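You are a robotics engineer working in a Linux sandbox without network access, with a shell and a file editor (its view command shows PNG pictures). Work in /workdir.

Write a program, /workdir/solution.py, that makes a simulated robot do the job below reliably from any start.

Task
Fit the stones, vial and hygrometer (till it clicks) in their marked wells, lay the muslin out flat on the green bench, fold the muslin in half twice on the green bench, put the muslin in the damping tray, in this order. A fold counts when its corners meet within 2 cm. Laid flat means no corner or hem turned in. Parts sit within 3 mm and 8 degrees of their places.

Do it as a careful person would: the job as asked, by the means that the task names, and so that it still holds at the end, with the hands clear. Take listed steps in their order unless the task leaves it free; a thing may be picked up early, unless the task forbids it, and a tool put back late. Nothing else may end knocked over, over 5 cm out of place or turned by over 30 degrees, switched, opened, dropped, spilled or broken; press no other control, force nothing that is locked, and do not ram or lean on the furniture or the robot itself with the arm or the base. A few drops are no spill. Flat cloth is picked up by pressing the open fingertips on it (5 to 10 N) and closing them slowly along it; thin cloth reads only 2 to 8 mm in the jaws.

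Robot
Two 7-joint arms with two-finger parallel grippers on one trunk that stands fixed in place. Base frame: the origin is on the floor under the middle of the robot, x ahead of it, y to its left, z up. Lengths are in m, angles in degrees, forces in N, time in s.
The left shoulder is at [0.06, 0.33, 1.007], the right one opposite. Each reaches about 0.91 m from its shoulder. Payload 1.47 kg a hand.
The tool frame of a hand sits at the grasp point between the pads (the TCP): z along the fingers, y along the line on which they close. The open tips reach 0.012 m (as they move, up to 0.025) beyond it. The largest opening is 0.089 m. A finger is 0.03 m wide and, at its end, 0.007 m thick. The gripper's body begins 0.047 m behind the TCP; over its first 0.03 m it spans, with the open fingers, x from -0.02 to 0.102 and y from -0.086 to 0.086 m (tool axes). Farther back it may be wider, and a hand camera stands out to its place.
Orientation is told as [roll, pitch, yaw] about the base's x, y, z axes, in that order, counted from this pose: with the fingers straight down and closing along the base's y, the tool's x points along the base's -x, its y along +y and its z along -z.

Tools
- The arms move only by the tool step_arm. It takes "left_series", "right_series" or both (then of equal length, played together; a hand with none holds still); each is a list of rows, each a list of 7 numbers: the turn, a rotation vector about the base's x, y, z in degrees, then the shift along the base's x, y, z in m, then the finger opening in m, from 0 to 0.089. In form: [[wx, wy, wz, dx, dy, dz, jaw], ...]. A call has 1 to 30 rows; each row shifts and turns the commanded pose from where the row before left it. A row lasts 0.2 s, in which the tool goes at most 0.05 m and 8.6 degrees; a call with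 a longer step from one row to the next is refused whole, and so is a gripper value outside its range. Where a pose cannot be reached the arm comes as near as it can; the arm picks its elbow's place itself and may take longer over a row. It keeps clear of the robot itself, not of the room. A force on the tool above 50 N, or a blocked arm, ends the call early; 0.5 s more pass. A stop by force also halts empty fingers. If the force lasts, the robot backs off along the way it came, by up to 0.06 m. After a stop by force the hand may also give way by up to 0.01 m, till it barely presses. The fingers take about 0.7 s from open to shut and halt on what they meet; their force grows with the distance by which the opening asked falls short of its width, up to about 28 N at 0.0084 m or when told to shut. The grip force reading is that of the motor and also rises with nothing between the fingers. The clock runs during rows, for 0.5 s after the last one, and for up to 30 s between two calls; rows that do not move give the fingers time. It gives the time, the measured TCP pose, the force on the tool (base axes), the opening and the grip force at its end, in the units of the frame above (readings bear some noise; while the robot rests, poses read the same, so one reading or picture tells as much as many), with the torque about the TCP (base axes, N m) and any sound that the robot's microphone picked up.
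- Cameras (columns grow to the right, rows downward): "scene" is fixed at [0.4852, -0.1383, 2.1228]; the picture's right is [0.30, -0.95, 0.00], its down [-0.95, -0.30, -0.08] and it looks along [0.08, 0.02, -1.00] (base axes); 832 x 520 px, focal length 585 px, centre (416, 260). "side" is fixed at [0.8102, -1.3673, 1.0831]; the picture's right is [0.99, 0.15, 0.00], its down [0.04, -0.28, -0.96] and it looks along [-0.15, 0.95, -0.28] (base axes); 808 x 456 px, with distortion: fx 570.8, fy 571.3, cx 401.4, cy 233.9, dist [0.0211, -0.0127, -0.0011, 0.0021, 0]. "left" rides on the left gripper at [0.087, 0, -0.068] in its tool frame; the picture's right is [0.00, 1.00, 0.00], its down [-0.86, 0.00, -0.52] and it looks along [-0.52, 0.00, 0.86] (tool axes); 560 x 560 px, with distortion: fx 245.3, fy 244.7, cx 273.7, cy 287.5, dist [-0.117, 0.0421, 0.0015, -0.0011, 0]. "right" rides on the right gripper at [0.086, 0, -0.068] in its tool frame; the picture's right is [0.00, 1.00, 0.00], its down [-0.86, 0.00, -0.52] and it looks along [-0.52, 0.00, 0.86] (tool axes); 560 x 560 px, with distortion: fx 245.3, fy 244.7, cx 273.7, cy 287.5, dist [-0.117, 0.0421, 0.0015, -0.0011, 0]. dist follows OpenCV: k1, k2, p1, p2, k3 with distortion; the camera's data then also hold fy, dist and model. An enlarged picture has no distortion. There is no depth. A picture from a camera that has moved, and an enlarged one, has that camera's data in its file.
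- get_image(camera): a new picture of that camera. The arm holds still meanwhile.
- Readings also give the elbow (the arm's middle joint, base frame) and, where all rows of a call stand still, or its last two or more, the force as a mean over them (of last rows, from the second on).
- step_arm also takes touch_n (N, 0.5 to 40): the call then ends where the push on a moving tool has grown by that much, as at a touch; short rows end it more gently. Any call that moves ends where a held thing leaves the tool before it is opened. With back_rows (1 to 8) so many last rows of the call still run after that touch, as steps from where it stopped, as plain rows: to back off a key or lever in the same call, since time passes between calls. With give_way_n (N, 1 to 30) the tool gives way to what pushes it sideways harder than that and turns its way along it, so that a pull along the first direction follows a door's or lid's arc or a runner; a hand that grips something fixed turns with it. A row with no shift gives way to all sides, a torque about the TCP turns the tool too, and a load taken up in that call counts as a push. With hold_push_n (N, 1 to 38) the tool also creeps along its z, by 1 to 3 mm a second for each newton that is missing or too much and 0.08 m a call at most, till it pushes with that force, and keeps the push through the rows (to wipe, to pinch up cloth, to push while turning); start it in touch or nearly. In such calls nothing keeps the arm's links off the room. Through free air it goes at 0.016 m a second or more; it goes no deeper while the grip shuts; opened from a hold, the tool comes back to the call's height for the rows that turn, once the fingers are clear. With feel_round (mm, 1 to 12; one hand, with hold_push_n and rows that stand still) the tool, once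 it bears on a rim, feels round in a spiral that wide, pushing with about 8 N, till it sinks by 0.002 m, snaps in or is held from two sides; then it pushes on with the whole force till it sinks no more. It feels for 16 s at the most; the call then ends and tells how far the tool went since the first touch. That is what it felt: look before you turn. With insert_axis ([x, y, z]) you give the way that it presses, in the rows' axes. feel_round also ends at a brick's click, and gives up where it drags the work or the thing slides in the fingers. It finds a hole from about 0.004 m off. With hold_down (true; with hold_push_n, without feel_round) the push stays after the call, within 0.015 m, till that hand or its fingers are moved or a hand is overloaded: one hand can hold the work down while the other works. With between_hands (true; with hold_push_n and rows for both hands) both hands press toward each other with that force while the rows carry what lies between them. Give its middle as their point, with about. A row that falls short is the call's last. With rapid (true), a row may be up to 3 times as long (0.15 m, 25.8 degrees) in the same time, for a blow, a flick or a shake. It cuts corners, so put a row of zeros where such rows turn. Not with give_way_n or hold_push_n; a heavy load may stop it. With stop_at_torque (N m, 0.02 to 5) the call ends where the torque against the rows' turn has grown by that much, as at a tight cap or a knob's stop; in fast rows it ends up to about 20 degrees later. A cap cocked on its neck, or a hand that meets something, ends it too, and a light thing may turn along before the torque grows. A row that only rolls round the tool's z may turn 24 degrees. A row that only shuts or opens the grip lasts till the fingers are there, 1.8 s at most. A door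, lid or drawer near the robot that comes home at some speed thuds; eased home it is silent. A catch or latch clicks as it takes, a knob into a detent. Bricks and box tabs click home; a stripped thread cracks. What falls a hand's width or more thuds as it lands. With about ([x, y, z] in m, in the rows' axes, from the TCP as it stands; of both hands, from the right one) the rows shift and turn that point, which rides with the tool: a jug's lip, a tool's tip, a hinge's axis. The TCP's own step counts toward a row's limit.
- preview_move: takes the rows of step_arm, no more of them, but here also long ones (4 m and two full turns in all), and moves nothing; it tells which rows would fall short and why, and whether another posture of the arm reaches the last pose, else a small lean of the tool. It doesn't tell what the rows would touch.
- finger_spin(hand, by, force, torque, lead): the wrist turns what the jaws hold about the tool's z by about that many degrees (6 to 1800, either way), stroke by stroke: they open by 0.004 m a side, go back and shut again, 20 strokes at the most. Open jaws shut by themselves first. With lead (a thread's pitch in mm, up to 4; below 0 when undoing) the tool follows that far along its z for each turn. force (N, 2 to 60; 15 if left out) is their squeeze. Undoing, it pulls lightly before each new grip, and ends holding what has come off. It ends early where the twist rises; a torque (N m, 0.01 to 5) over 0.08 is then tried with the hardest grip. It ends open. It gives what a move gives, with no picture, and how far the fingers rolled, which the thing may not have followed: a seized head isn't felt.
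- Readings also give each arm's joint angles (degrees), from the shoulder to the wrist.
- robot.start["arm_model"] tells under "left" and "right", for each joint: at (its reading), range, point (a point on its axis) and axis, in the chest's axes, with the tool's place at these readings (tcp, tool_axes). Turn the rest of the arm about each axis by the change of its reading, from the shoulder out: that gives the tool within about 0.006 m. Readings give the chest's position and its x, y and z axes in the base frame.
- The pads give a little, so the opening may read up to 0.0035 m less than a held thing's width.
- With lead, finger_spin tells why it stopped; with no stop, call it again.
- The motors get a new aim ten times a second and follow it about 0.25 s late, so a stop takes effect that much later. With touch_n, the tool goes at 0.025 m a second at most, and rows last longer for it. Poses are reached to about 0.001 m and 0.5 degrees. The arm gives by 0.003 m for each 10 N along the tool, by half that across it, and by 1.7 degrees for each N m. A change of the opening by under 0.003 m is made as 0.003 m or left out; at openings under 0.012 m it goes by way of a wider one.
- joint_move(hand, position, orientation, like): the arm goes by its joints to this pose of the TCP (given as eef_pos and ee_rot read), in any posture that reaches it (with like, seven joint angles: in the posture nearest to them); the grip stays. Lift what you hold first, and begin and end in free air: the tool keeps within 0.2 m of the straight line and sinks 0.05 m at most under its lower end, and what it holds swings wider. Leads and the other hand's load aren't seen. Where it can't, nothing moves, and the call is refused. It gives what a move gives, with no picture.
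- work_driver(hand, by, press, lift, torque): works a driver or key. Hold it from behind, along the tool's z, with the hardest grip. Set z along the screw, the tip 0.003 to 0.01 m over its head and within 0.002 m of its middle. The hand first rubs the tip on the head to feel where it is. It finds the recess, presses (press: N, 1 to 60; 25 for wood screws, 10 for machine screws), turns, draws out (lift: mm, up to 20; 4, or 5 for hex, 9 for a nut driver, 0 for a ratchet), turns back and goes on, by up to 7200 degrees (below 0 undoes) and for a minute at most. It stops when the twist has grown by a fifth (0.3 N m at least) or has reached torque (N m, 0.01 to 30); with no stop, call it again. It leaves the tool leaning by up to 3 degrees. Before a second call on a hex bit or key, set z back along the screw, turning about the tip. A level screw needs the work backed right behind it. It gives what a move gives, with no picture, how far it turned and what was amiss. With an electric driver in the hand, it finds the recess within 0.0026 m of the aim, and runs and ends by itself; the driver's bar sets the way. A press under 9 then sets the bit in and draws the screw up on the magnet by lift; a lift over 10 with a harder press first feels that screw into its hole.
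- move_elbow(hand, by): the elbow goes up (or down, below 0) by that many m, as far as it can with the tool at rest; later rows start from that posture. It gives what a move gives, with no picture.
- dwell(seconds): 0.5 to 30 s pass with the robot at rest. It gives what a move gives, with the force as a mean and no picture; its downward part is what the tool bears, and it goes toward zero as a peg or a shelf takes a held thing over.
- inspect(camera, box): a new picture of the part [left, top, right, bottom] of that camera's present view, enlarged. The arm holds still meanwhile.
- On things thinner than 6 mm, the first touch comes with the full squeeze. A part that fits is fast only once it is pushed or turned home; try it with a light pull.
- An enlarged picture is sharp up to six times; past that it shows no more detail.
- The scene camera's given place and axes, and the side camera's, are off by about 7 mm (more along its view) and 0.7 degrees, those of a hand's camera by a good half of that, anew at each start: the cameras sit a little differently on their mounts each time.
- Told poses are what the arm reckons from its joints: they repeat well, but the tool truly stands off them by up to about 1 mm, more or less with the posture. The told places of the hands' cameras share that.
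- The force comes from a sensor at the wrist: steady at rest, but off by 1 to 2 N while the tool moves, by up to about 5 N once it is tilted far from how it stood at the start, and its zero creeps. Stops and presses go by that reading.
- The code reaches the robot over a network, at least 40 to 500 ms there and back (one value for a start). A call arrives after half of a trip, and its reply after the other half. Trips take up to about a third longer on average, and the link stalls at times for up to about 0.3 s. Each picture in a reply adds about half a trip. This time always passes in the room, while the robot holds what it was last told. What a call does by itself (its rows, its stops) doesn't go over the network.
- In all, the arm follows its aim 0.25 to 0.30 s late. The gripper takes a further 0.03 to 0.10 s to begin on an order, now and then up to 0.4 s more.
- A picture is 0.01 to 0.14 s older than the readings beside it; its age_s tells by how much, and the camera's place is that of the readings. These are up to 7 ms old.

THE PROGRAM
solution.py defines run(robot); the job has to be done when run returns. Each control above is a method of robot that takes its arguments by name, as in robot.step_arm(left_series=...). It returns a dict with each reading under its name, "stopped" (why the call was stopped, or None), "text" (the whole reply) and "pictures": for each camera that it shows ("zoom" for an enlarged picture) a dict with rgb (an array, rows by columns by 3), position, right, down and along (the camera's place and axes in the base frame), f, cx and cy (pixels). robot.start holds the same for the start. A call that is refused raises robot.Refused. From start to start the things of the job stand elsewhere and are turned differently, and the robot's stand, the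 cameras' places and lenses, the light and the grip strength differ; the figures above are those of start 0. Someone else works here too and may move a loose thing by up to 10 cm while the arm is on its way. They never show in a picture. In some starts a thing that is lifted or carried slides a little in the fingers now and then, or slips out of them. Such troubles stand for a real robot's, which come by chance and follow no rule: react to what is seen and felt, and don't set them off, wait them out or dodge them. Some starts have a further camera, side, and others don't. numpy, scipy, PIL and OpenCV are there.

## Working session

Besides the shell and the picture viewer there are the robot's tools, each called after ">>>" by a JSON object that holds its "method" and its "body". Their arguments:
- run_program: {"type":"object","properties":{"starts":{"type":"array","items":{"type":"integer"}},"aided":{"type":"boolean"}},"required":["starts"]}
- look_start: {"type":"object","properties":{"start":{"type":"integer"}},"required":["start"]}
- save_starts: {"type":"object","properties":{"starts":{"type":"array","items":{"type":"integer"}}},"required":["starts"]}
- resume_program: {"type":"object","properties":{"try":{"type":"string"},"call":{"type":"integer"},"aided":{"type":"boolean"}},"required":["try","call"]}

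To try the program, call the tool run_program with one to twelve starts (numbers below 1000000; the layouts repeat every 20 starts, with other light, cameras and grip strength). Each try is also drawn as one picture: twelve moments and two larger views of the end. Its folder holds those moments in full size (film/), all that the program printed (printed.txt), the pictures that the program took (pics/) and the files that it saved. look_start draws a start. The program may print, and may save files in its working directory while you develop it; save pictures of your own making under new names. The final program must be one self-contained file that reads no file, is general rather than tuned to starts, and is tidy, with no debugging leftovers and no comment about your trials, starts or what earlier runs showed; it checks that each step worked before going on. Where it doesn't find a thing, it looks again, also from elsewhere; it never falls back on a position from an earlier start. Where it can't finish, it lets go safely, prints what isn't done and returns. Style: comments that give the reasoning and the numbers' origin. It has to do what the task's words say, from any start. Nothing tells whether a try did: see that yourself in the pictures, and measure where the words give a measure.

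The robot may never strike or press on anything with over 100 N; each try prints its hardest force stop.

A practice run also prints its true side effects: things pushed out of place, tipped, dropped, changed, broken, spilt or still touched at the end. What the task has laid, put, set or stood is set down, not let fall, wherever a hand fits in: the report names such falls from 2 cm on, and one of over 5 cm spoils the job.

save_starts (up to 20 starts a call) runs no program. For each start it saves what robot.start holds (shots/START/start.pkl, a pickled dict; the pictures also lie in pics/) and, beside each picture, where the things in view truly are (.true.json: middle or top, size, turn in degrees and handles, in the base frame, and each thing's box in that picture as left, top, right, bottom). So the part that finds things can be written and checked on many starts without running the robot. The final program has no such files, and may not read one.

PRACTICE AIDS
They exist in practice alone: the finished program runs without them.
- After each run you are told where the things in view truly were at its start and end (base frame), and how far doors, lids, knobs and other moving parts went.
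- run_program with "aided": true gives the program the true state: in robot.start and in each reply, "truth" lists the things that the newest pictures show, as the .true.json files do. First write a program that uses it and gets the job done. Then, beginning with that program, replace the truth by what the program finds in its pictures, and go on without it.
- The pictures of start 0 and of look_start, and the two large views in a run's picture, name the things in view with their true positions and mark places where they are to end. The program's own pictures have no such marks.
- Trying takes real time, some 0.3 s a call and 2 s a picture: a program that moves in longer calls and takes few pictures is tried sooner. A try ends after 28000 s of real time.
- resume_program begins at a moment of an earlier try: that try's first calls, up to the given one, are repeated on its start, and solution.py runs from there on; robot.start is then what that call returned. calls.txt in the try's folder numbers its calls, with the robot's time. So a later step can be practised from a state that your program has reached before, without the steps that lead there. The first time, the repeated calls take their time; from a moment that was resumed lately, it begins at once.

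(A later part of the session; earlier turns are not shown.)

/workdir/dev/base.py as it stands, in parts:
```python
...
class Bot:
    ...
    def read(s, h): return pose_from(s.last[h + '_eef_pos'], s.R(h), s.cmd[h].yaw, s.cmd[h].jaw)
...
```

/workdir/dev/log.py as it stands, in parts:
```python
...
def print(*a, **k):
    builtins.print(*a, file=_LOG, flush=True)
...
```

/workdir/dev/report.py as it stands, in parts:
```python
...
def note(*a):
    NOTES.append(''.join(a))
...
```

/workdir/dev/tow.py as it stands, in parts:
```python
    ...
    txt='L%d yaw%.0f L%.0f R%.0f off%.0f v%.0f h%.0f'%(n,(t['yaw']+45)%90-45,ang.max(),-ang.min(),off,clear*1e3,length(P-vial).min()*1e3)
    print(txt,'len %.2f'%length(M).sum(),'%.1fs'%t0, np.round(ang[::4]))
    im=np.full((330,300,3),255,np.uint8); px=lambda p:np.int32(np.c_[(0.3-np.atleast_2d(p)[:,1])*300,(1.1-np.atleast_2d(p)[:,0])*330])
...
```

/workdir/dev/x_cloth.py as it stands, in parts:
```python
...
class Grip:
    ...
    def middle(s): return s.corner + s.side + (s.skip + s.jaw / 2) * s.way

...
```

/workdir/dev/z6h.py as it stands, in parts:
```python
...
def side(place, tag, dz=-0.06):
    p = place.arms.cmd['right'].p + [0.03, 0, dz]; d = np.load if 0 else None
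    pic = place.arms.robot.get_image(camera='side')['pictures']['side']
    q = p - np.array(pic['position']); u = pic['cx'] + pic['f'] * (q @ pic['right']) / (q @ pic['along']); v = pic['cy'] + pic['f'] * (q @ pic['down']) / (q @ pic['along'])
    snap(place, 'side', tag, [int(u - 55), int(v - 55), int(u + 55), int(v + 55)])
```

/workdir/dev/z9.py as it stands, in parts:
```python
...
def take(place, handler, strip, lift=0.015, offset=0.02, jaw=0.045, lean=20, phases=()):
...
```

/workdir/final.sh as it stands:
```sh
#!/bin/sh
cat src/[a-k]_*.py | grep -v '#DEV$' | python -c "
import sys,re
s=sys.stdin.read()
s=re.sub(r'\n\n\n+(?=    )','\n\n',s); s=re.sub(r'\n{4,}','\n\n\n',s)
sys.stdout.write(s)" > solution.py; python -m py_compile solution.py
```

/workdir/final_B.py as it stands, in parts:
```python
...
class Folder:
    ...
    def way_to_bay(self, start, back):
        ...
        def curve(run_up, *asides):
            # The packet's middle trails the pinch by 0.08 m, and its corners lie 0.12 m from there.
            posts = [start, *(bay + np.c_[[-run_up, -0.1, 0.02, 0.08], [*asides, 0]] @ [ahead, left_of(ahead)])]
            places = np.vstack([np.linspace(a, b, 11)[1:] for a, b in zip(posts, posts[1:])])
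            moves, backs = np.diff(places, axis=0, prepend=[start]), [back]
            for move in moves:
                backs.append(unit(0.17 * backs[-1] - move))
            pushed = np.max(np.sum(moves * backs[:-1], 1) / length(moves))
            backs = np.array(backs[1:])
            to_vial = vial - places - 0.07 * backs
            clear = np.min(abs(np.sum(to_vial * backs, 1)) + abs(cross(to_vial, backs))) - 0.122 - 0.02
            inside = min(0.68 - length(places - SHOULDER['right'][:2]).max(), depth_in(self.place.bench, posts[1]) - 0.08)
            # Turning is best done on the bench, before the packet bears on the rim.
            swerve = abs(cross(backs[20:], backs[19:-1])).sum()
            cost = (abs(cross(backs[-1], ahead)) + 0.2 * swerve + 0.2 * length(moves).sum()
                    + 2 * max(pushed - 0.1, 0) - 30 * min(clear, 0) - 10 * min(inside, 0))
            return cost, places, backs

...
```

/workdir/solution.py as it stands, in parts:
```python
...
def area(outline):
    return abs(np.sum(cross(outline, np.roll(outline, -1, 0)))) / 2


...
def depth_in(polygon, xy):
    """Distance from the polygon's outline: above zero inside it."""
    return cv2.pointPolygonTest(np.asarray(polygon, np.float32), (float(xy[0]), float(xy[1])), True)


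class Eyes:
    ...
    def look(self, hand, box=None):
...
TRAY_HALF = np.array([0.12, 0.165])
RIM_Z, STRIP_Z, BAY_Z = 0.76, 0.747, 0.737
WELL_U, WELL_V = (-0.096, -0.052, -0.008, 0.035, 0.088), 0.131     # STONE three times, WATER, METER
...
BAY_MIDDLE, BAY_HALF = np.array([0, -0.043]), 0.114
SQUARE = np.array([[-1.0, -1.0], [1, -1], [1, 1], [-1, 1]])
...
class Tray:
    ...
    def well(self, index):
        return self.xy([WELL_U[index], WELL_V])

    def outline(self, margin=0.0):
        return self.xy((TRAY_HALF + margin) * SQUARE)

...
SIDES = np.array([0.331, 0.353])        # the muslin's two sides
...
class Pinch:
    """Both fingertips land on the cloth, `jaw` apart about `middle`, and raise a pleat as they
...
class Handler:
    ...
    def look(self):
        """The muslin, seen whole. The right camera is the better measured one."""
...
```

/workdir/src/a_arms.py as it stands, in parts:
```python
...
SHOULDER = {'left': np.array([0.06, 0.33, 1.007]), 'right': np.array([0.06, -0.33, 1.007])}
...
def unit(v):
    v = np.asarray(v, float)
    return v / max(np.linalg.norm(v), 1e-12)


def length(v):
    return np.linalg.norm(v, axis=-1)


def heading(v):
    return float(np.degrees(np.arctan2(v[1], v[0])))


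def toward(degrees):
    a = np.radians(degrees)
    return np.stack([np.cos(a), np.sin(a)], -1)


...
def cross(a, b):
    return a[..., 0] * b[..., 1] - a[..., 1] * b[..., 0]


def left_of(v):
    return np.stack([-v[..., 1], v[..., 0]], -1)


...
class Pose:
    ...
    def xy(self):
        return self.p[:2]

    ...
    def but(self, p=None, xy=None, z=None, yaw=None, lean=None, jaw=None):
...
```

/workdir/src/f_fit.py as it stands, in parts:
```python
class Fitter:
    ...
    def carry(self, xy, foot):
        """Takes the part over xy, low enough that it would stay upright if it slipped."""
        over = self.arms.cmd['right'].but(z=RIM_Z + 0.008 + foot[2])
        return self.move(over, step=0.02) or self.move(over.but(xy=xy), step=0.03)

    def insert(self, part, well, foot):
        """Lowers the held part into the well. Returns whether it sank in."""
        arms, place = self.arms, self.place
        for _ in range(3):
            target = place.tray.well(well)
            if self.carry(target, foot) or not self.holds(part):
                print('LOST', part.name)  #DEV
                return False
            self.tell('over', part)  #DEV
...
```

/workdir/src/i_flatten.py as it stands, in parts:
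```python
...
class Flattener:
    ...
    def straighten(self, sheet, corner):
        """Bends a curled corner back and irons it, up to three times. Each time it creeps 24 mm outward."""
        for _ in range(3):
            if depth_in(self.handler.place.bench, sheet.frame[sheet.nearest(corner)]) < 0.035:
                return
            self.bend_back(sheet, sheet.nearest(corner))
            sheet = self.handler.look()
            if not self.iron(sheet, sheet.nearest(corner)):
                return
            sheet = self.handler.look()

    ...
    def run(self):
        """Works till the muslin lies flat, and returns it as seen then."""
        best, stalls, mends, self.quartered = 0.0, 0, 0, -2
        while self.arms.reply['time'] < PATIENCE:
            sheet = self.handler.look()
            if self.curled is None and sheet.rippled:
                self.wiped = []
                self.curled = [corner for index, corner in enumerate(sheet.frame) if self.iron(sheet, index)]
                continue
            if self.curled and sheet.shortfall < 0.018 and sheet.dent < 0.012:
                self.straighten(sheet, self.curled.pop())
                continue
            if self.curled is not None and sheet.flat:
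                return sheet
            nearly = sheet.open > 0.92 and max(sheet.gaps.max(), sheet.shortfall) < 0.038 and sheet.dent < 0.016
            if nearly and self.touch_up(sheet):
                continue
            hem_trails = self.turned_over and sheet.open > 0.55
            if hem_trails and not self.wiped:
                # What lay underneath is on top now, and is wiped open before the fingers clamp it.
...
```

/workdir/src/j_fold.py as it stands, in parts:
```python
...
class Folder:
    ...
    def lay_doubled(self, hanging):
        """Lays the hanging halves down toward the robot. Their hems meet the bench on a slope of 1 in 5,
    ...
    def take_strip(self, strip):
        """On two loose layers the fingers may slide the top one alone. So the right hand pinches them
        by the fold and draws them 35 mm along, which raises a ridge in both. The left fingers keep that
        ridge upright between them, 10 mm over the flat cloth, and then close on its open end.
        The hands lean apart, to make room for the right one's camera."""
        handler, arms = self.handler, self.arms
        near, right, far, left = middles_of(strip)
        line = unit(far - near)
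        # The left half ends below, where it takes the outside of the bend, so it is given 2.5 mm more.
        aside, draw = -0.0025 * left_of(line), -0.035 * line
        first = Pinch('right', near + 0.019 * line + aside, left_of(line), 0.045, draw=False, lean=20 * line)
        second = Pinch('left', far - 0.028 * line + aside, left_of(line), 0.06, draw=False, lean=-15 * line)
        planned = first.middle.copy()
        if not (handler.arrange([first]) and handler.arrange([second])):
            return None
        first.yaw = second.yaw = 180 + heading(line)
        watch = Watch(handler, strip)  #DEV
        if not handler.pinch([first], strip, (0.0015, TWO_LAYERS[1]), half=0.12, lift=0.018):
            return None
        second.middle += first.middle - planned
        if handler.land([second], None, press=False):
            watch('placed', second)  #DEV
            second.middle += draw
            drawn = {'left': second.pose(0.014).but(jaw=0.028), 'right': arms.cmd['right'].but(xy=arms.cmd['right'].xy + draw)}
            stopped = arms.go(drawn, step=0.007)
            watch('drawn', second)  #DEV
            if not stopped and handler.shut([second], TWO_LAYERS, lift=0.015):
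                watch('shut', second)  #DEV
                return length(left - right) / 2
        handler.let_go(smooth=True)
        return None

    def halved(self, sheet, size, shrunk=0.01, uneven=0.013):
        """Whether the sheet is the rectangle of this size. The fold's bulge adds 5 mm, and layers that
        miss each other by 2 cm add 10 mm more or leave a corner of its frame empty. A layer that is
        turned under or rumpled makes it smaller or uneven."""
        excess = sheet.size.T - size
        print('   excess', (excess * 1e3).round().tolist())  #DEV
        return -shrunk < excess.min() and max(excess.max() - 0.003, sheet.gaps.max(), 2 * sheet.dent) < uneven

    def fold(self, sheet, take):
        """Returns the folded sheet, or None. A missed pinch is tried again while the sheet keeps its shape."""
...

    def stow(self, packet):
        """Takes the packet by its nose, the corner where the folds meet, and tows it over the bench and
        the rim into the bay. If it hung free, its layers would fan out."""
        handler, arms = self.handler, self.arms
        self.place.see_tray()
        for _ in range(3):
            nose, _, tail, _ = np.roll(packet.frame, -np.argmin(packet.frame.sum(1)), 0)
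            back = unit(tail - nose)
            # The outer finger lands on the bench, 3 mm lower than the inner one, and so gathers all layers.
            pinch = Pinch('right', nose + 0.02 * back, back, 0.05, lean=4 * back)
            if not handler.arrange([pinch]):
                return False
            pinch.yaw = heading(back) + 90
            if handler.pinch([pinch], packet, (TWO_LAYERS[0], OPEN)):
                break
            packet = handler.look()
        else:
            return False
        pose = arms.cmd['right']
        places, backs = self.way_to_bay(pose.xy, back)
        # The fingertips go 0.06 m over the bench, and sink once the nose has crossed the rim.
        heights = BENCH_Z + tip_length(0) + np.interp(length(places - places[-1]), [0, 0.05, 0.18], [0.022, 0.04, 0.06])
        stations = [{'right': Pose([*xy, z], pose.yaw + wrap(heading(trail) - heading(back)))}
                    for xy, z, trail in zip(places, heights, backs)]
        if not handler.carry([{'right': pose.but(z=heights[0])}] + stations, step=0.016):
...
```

View /workdir/v/f6.png

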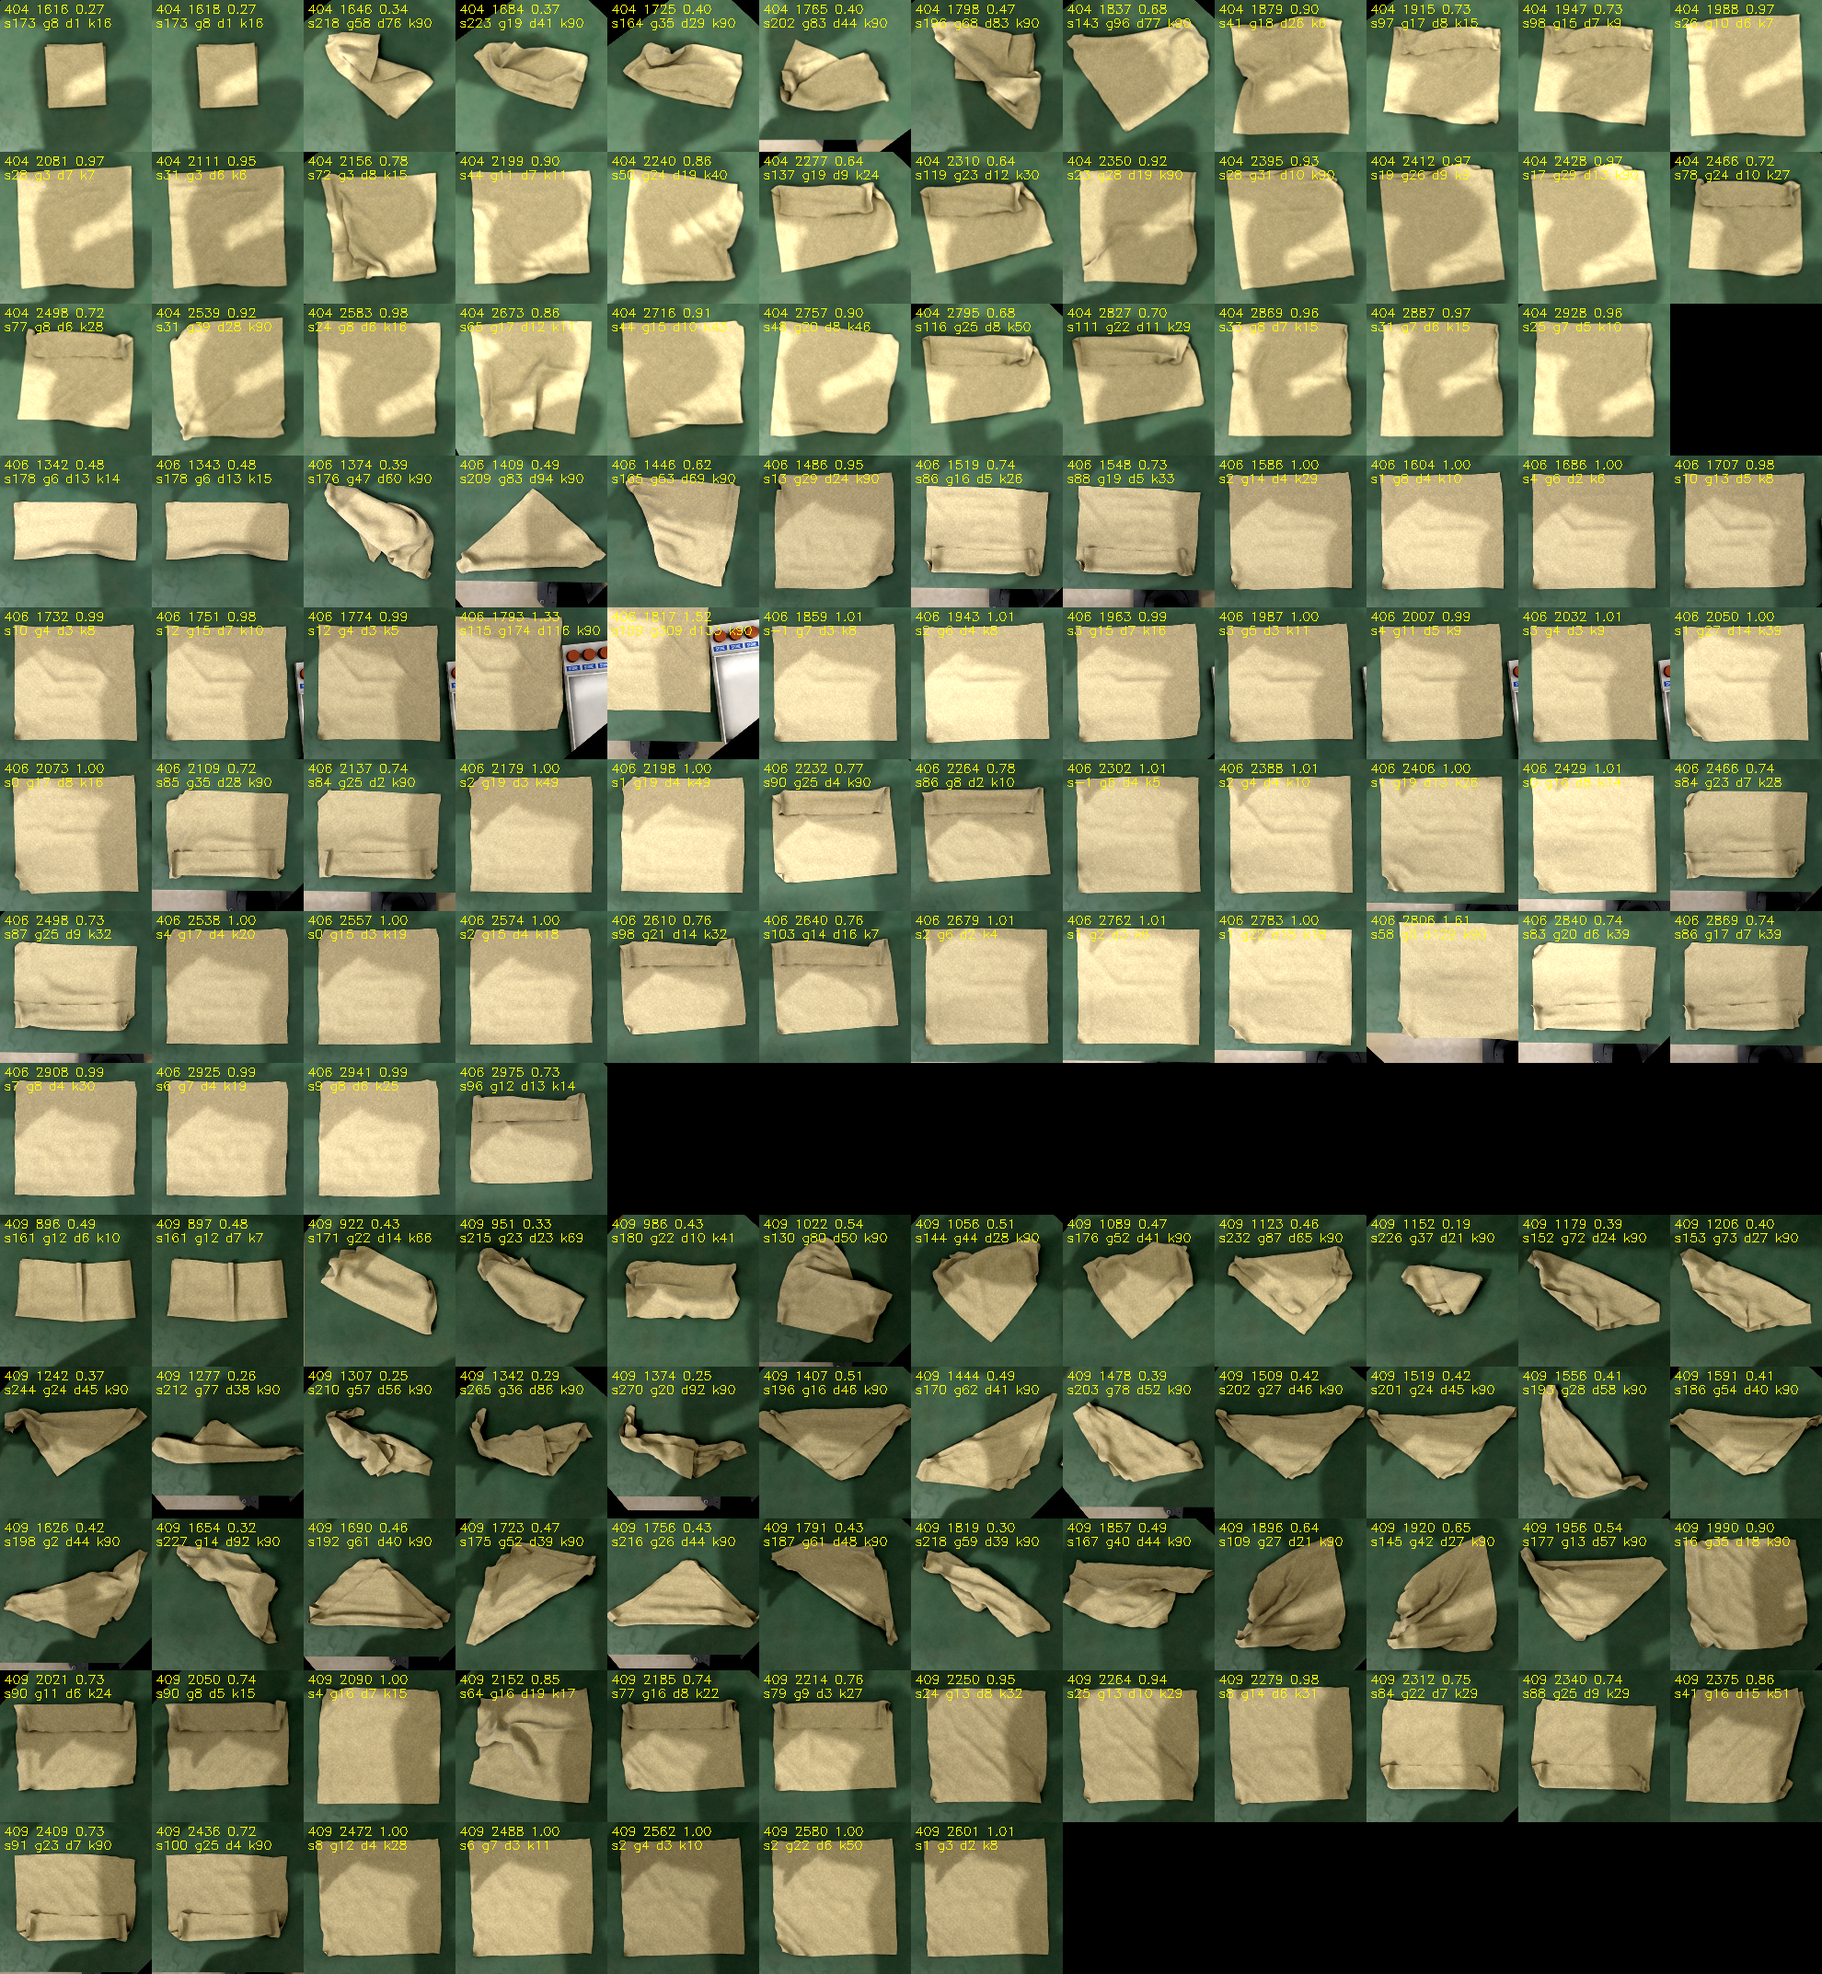

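```bash
cd /workdir; python - <<'E'
import re
def sub(f,a,b):
    s=open(f).read(); assert s.count(a)==1,(f,a,s.count(a)); open(f,'w').write(s.replace(a,b))
def between(f,a,z,b):
    s=open(f).read(); i=s.index(a); j=s.index(z,i); open(f,'w').write(s[:i]+b+s[j:])
J='src/j_fold.py'
between(J,"        # The left half ends below,","        planned = first.middle.copy()",'''        near, far = near - depth_in(strip.outline, near) * line, far + depth_in(strip.outline, far) * line
        # The left half ends below, where it takes the outside of the bend, so it is given a little more.
        aside, draw = -left_of(line), -0.035 * line
        first = Pinch('right', near + 0.019 * line + 0.0025 * aside, left_of(line), 0.045, draw=False, lean=20 * line)
        second = Pinch('left', far - 0.028 * line + 0.001 * aside, left_of(line), 0.06, draw=False, lean=-15 * line)
''')
sub(J,"                return length(left - right) / 2\n","                return SIDES[1] / 2\n")
between(J,"    def halved(self","    def stow(self",'''    def fold(self, sheet, take, slack):
        """Returns the folded sheet, or None. A missed pinch is tried again while the pleat that it has
        left takes no more than `slack` off a side."""
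        size = sheet.size
        for _ in range(4):
            hanging = take(sheet)
            if hanging:
                return self.lay_doubled(hanging)
            sheet = self.handler.look()
            if (size - sheet.size).max() > slack or (sheet.size - size).max() > 0.012:
                break
        return None

    def fold_twice(self, sheet):
        """Returns the muslin folded in four, or None if the corners of a fold don't meet. A fold's bulge
        adds 5 mm to a side; layers that miss each other by 2 cm add 10 mm more, or leave the frame empty
        where the true corners should be. A layer that is turned under makes the sheet smaller."""
        self.tail = toward(45)
        note('fold1')  #DEV
        strip = self.fold(sheet, self.take_sheet, slack=0.012)
        if strip is None:
            return None
        # The true corners are the two far ones; a dent in the fold itself or a blunt end of it does no harm.
        if abs(strip.size.T - SIDES / [2, 1]).max() > 0.016 or strip.gaps[np.argsort(strip.frame[:, 0])[2:]].max() > 0.013:
            return None
        note('fold2')  #DEV
        packet = self.fold(strip, self.take_strip, slack=0.06)
        if packet is None:
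            return None
        # The outer layers are 8 mm short for going round the inner ones, so less is allowed here.
        excess, gap = packet.size.T - SIDES / 2, packet.gaps[np.argmax(packet.frame @ self.tail)]
        true = -0.01 < excess.min() and excess.max() < 0.013 and gap < 0.012
        return packet if true and packet.gaps.max() < 0.018 and packet.dent < 0.007 else None

    def way_to_bay(self, start, back):
        """Places for the hand, in along a diagonal of the bay, and the way in which the packet trails at
        each. It follows like a trailer 0.17 m long. Of many curves the one is taken that brings it in
        straight with the least turning, never pushes it and keeps it off the vial."""
        tray = self.place.tray
        bay, vial = tray.xy(BAY_MIDDLE), tray.well(3)

        def curve(diagonal, skew, run_up, *asides):
            # The packet's middle trails the pinch by 0.08 m, and its corners lie 0.12 m from there.
            ahead = toward(heading(diagonal) + skew)
            posts = [start, *(bay + np.c_[[-run_up, -0.1, 0.02, 0.08], [*asides, 0]] @ [ahead, left_of(ahead)])]
            places = np.vstack([np.linspace(a, b, 11)[1:] for a, b in zip(posts, posts[1:])])
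            moves, backs = np.diff(places, axis=0, prepend=[start]), [back]
            for move in moves:
                backs.append(unit(0.17 * backs[-1] - move))
            pushed = np.max(np.sum(moves * backs[:-1], 1) / length(moves))
            backs = np.array(backs[1:])
            to_vial = vial - places - 0.07 * backs
            clear = np.min(abs(np.sum(to_vial * backs, 1)) + abs(cross(to_vial, backs))) - 0.122 - 0.02
            # The hand stays in reach, over the bench, and 0.31 m from the trunk's axis.
            inside = min(0.68 - length(places - SHOULDER['right'][:2]).max(), length(places).min() - 0.31,
                         depth_in(self.place.bench, posts[1]) - 0.11)
            # In a long turn the inner edge goes slack and its corner rolls under, the more so on the rim.
            turns = abs(cross(backs[1:], backs[:-1]))
            turning = 0.5 * turns[9:].sum() ** 2 + 0.3 * turns[19:].sum() + 0.2 * length(moves).sum()
            misplaced = 8 * cross(backs[-1], diagonal) ** 2 + 10 * length(places[-1] + 0.08 * backs[-1] - bay)
            return turning + misplaced + 2 * max(pushed - 0.1, 0) - 30 * min(clear, 0) - 30 * min(inside, 0), places, backs

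        diagonals = [way for way in SQUARE @ tray.frame / 2 ** 0.5 if way @ toward(-120) > 0.4]
        wide = np.linspace(-0.12, 0.12, 9)
        options = itertools.product(diagonals, (-8, 0, 8), (0.37, 0.3, 0.22), wide, wide * 2 / 3, wide[3:6] / 3)
        return min(itertools.starmap(curve, options), key=lambda found: found[0])[1:]

    def lies_in_bay(self, packet):
        """Whether the packet is inside and still folded: not fanned out, 0.25 m from nose to tail less the
        pinch's pleat, and covering nearly a quarter of the muslin's area."""
        bay = self.place.tray.xy(BAY_MIDDLE + BAY_HALF * SQUARE)
        sides = np.sort(cv2.minAreaRect(packet.outline.astype(np.float32))[1])
        return (min(depth_in(bay, p) for p in packet.outline) > -0.012 and (sides - SIDES / 2).max() < 0.022
                and np.ptp(packet.outline @ self.tail) > 0.225 and packet.open > 0.22)

''')
s=open(J).read(); i=s.index("        packet = handler.look()\n        bay = self.place.tray.xy(BAY_MIDDLE + BAY_HALF"); open(J,'w').write(s[:i]+"        return self.lies_in_bay(handler.look())\n")

I='src/i_flatten.py'
sub(I,"up to three times. Each time it creeps 24 mm outward.\"\"\"\n        for _ in range(3):","up to twice. Each time it creeps 24 mm outward.\"\"\"\n        for _ in range(2):")
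sub(I,"best, stalls, mends, self.quartered = 0.0, 0, 0, -2","best, stalls, mends, bends, self.quartered = 0.0, 0, 0, 0, -2")
sub(I,"""            if self.curled and sheet.shortfall < 0.018 and sheet.dent < 0.012:
                self.straighten(sheet, self.curled.pop())
""","""            # A tip that only stands up is not turned in, and a crease that has not yielded by then never will.
            if self.curled and bends < 2 and sheet.shortfall < 0.018 and sheet.dent < 0.012:
                self.straighten(sheet, self.curled.pop())
                bends += 1
""")

F='src/f_fit.py'
between(F,'        """Takes the part over xy, low enough',"    def insert(self",'''        """Takes the part over xy, low enough that it would stay upright if it slipped. The standing vial
        is higher than that, so the hand goes along the row of wells only on a lane 0.1 m beside it."""
        tray, over = self.place.tray, self.arms.cmd['right'].but(z=RIM_Z + 0.008 + foot[2])
        ends = (np.array([over.xy, xy]) - tray.centre) @ tray.frame.T
        lane = np.maximum if ends[0, 1] > TRAY_HALF[1] else np.minimum
        ends[:, 1] = lane(ends[:, 1], WELL_V + (0.1 if lane is np.maximum else -0.1))
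        posts = [*tray.xy(ends), xy] if length(xy - over.xy) > 0.02 else [xy]
        return self.move(over, step=0.02) or self.move([over.but(xy=post) for post in posts], step=0.03)

''')
E
grep -n "def depth_in" -A4 src/a_arms.py; grep -n "def tray_views" -A22 src/e_bench.py; grep -n "def see_tray" -A14 src/e_bench.py; ./final.sh; python dev/tow.py solution.py
```

```text
61:    def tray_views(self):
62-        """Views of the tray and what lies round it, from one side after another."""
63-        for u, v, height in ((0, 0.08, 0.3), (0, -0.12, 0.32), (0.1, 0.1, 0.48), (-0.1, -0.1, 0.48)):
64-            target = np.array([*self.tray.xy([u, v]), STRIP_Z])
65-            yaw = self.arms.wrist_yaw('right', target, self.tray.yaw)
66-            view = self.view_from('right', target + [0, 0, height], target, yaw)
67-            if self.track_tray(view):
68-                yield view
69-
70-    def see_tray(self):
71-        view = next(self.tray_views(), None)
72-        if view is None:
73-            raise Failed('the tray was not found')
74-        return view
75-
76-    def calibrate(self):
77-        """The wells leave half a millimetre of play, so the right camera's mount is measured on
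78-        the strip: from several heights, sides and yaws, which tell its shifts from its tilts."""
79-        hand = 'right'
80-        for _ in range(3):
81-            views, trays = [], []
82-            middle = np.array([*self.tray.xy([0, 0.12]), STRIP_Z])
83-            yaw = self.arms.wrist_yaw(hand, middle, self.tray.yaw)
70:    def see_tray(self):
71-        view = next(self.tray_views(), None)
72-        if view is None:
73-            raise Failed('the tray was not found')
74-        return view
75-
76-    def calibrate(self):
77-        """The wells leave half a millimetre of play, so the right camera's mount is measured on
78-        the strip: from several heights, sides and yaws, which tell its shifts from its tilts."""
79-        hand = 'right'
80-        for _ in range(3):
81-            views, trays = [], []
82-            middle = np.array([*self.tray.xy([0, 0.12]), STRIP_Z])
83-            yaw = self.arms.wrist_yaw(hand, middle, self.tray.yaw)
84-            spin = 1 if yaw - azimuth(hand, middle) < 180 else -1
L0 yaw-3 L72 R84 off2 v30 h117 len 0.81 0.6s [ 72.  28.  10. -76. -60. -60. -46. -34.  -3.  -3.]
L1 yaw-1 L68 R63 off2 v22 h122 len 0.75 0.6s [ 68.  29.  12. -56. -44. -57. -44. -33. -15. -13.]
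L2 yaw8 L96 R40 off2 v115 h119 len 0.59 0.6s [ 96.  82.  68.  -1.  -1. -40. -31. -23. -15. -13.]
L3 yaw-22 L68 R-4 off-8 v43 h167 len 0.65 1.2s [20. 10.  5.  8.  6. 68. 52. 39. 12. 11.]
L4 yaw-9 L66 R85 off3 v28 h117 len 0.82 1.2s [ 66.  25.   9. -76. -61. -60. -46. -35.  -3.  -3.]
L5 yaw4 L94 R60 off3 v115 h119 len 0.57 0.6s [ 94.  76.  59.  -1.  -1. -60. -46. -35. -16. -14.]
L6 yaw1 L80 R53 off8 v31 h103 len 0.48 0.6s [ 80.  61.  45.  -6.  -5. -53. -40. -30. -12. -11.]
L7 yaw-17 L83 R-4 off-6 v128 h149 len 0.59 1.2s [20. 13.  8.  8.  5. 83. 65. 50. 21. 18.]
L8 yaw19 L63 R47 off-3 v21 h138 len 0.67 0.6s [ 63.  37.  21. -10.  -6. -47. -36. -27.   3.   3.]
L9 yaw-33 L69 R1 off-6 v17 h131 len 0.50 1.2s [69. 48. 33. -0. -0.  4.  3.  2. 19. 17.]
L10 yaw7 L68 R55 off1 v29 h140 len 0.74 0.6s [ 68.  30.  12. -48. -37. -55. -42. -32.  -1.  -1.]
L11 yaw8 L89 R23 off2 v115 h119 len 0.57 0.6s [ 89.  75.  62.  -7.  -4. -23. -18. -14. -16. -13.]
L12 yaw-1 L70 R80 off1 v38 h127 len 0.81 0.5s [ 70.  28.  10. -72. -57. -57. -44. -33.  -2.  -2.]
L13 yaw16 L72 R27 off4 v116 h119 len 0.46 0.5s [ 72.  54.  40.   0.   0. -27. -21. -16. -17. -15.]
L14 yaw12 L92 R22 off2 v115 h119 len 0.57 0.5s [ 92.  78.  65.  -4.  -2. -22. -17. -13. -15. -13.]
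L15 yaw9 L102 R74 off11 v97 h160 len 0.58 0.6s [102.  74.  49.  -4.  -2. -74. -58. -44. -16. -14.]
L16 yaw-19 L85 R-0 off-8 v130 h149 len 0.52 1.2s [31. 25. 19.  1.  0. 85. 67. 52. 22. 20.]
L17 yaw8 L90 R48 off5 v37 h108 len 0.56 0.6s [ 90.  71.  55.  -2.  -1. -48. -37. -28. -19. -16.]
L18 yaw-21 L67 R-3 off-7 v117 h138 len 0.52 1.2s [34. 23. 16.  5.  4. 67. 51. 38. 11. 10.]
L19 yaw6 L81 R53 off8 v32 h103 len 0.51 0.6s [ 81.  58.  40.  -7.  -5. -53. -41. -31. -13. -11.]
```

View /workdir/v/tow.png

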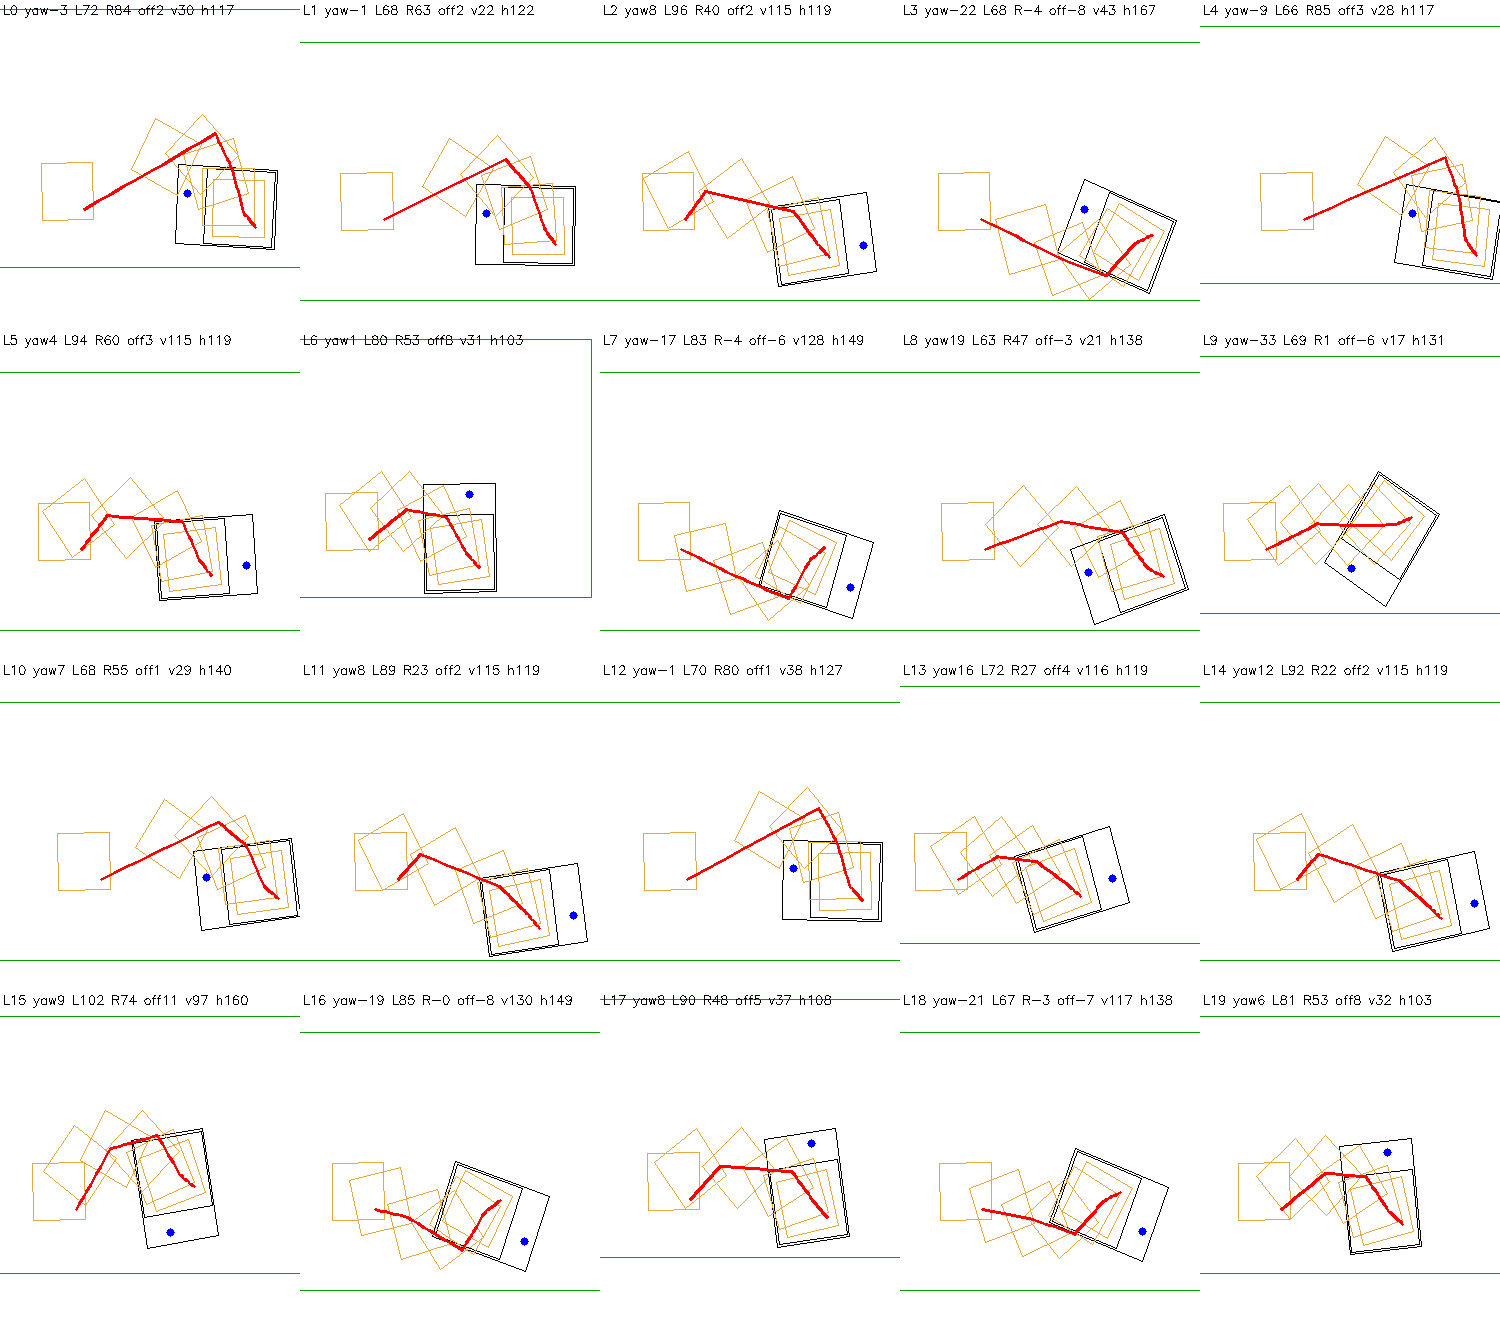

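```bash
cd /workdir; python - <<'E'
def sub(f,a,b):
    s=open(f).read(); assert s.count(a)==1,(f,a,s.count(a)); open(f,'w').write(s.replace(a,b))
def between(f,a,z,b):
    s=open(f).read(); i=s.index(a); j=s.index(z,i); open(f,'w').write(s[:i]+b+s[j:])
J='src/j_fold.py'
sub(J,"def curve(diagonal, skew, run_up, *asides):","def curve(ahead, run_up, *asides):")
sub(J,"            ahead = toward(heading(diagonal) + skew)\n","")
between(J,"            # In a long turn the inner edge","    def lies_in_bay",'''            # Turning is best done on the bench, before the packet bears on the rim. In a turn of over
            # 75 degrees the inner edge goes so slack that its corner may roll under.
            turns = abs(cross(backs[1:], backs[:-1]))
            cost = (abs(cross(backs[-1], ahead)) + 0.2 * turns[19:].sum() + 0.6 * max(turns[9:].sum() - 1.3, 0)
                    + 0.2 * length(moves).sum() + 2 * max(pushed - 0.1, 0) - 30 * min(clear, 0) - 10 * min(inside, 0))
            return cost, places, backs

        diagonals = [way for way in SQUARE @ tray.frame / 2 ** 0.5 if way @ toward(-120) > 0.4]
        wide = np.linspace(-0.12, 0.12, 9)
        options = itertools.product(diagonals, (0.37, 0.3, 0.22), wide, wide * 2 / 3, wide[2:7] / 3)
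        return min(itertools.starmap(curve, options), key=lambda found: found[0])[1:]

''')
sub(J,"depth_in(self.place.bench, posts[1]) - 0.11)","depth_in(self.place.bench, posts[1]) - 0.08)")
sub('dev/tow.py',"print(txt,","print(txt,'turn %.0f'%np.degrees(abs(cross(B[10:],B[9:-1])).sum()),'minx %.2f'%P[:,0].min(),")
E
./final.sh; python dev/tow.py final_B.py | cut -c1-60 > /tmp/a; python dev/tow.py solution.py | paste /tmp/a - | cut -c1-190; grep -n "def depth_in" -A4 src/*.py
```

```text
L0 yaw-3 L81 R76 off0 v29 h158 turn 76 minx 0.41 len 0.84 0.	L0 yaw-3 L72 R84 off0 v30 h117 turn 70 minx 0.41 len 0.81 0.3s [ 72.  28.  10. -76. -60. -52. -40. -30. -25. -21.]
L1 yaw-1 L69 R79 off-0 v39 h129 turn 65 minx 0.36 len 0.79 0	L1 yaw-1 L69 R79 off-0 v39 h129 turn 65 minx 0.36 len 0.79 0.3s [ 69.  28.  11. -71. -56. -52. -40. -30. -12. -11.]
L2 yaw8 L84 R91 off-0 v114 h119 turn 61 minx 0.32 len 0.74 0	L2 yaw8 L84 R91 off-0 v114 h119 turn 61 minx 0.32 len 0.74 0.3s [ 84.  47.  24. -76. -49.   1.   1.   0.   0.   0.]
L3 yaw-22 L72 R89 off1 v32 h139 turn 88 minx 0.29 len 0.88 0	L3 yaw-22 L69 R-2 off-0 v68 h196 turn 62 minx 0.25 len 0.69 0.7s [ 6.  4.  2. 26. 16. 69. 53. 40. 13. 11.]
L4 yaw-9 L75 R77 off1 v29 h158 turn 76 minx 0.33 len 0.86 0.	L4 yaw-9 L66 R85 off0 v28 h117 turn 70 minx 0.33 len 0.82 0.6s [ 66.  25.   9. -76. -61. -52. -40. -31. -25. -22.]
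L5 yaw4 L93 R89 off0 v114 h119 turn 69 minx 0.36 len 0.71 0.	L5 yaw4 L93 R89 off0 v114 h119 turn 69 minx 0.36 len 0.71 0.3s [ 93.  54.  29. -75. -50. -18. -14. -10. -13. -11.]
L6 yaw1 L85 R93 off2 v26 h111 turn 61 minx 0.37 len 0.60 0.3	L6 yaw1 L85 R93 off2 v26 h111 turn 61 minx 0.37 len 0.60 0.3s [ 85.  52.  30. -83. -66. -20. -15. -12. -27. -23.]
L7 yaw-17 L83 R90 off1 v115 h119 turn 89 minx 0.33 len 0.80 	L7 yaw-17 L70 R-2 off-1 v117 h146 turn 64 minx 0.27 len 0.61 0.6s [ 8.  5.  3. 37. 28. 70. 55. 42. 26. 23.]
L8 yaw19 L63 R47 off-3 v21 h138 turn 33 minx 0.35 len 0.67 0	L8 yaw19 L63 R47 off-3 v21 h138 turn 33 minx 0.35 len 0.67 0.3s [ 63.  37.  21. -10.  -6. -47. -36. -27.   3.   3.]
L9 yaw-33 L95 R42 off-4 v26 h86 turn 91 minx 0.32 len 0.64 0	L9 yaw-33 L60 R7 off-10 v23 h134 turn 15 minx 0.44 len 0.50 0.7s [60. 41. 27. 20. 15. -7. -5. -4.  1.  1.]
L10 yaw7 L68 R55 off1 v29 h140 turn 54 minx 0.38 len 0.74 0.	L10 yaw7 L68 R55 off1 v29 h140 turn 54 minx 0.38 len 0.74 0.3s [ 68.  30.  12. -48. -37. -55. -42. -32.  -1.  -1.]
L11 yaw8 L79 R75 off0 v114 h119 turn 51 minx 0.29 len 0.67 0	L11 yaw8 L79 R75 off0 v114 h119 turn 51 minx 0.29 len 0.67 0.3s [ 79.  48.  28. -62. -40.  -1.  -1.  -1.  -0.  -0.]
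L12 yaw-1 L79 R72 off-0 v27 h158 turn 73 minx 0.37 len 0.83 	L12 yaw-1 L79 R72 off-0 v27 h158 turn 73 minx 0.37 len 0.83 0.3s [ 79.  35.  14. -60. -40. -53. -40. -30.   0.   0.]
L13 yaw16 L87 R83 off0 v114 h119 turn 47 minx 0.38 len 0.59 	L13 yaw16 L87 R83 off0 v114 h119 turn 47 minx 0.38 len 0.59 0.3s [ 87.  55.  33. -74. -56.   0.   0.   0. -13. -11.]
L14 yaw12 L82 R73 off0 v114 h119 turn 49 minx 0.32 len 0.67 	L14 yaw12 L82 R73 off0 v114 h119 turn 49 minx 0.32 len 0.67 0.3s [ 82.  51.  29. -60. -39.  -0.  -0.  -0.  -0.  -0.]
L15 yaw9 L102 R72 off2 v109 h149 turn 67 minx 0.46 len 0.63 	L15 yaw9 L102 R72 off2 v109 h149 turn 67 minx 0.46 len 0.63 0.3s [102.  63.  34. -41. -31. -72. -56. -43. -27. -24.]
L16 yaw-19 L91 R92 off0 v114 h119 turn 97 minx 0.36 len 0.79	L16 yaw-19 L71 R-2 off-2 v118 h146 turn 65 minx 0.30 len 0.53 0.6s [ 4.  3.  2. 39. 29. 71. 55. 42. 27. 23.]
L17 yaw8 L94 R91 off1 v26 h136 turn 67 minx 0.41 len 0.72 0.	L17 yaw8 L94 R91 off1 v26 h136 turn 67 minx 0.41 len 0.72 0.3s [ 94.  54.  28. -76. -51.   1.   1.   1. -25. -22.]
L18 yaw-21 L96 R78 off5 v116 h119 turn 97 minx 0.39 len 0.80	L18 yaw-21 L90 R-3 off-1 v116 h146 turn 59 minx 0.29 len 0.58 0.7s [11.  6.  3. 81. 63. 18. 14. 10. 26. 22.]
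L19 yaw6 L87 R92 off1 v24 h111 turn 60 minx 0.38 len 0.62 0.	L19 yaw6 L87 R92 off1 v24 h111 turn 60 minx 0.38 len 0.62 0.3s [ 87.  51.  27. -83. -65. -19. -15. -11. -26. -23.]
src/b_eyes.py:108:def depth_in(polygon, xy):
src/b_eyes.py-109-    """Distance from the polygon's outline: above zero inside it."""
src/b_eyes.py-110-    return cv2.pointPolygonTest(np.asarray(polygon, np.float32), (float(xy[0]), float(xy[1])), True)
src/b_eyes.py-111-
src/b_eyes.py-112-
```

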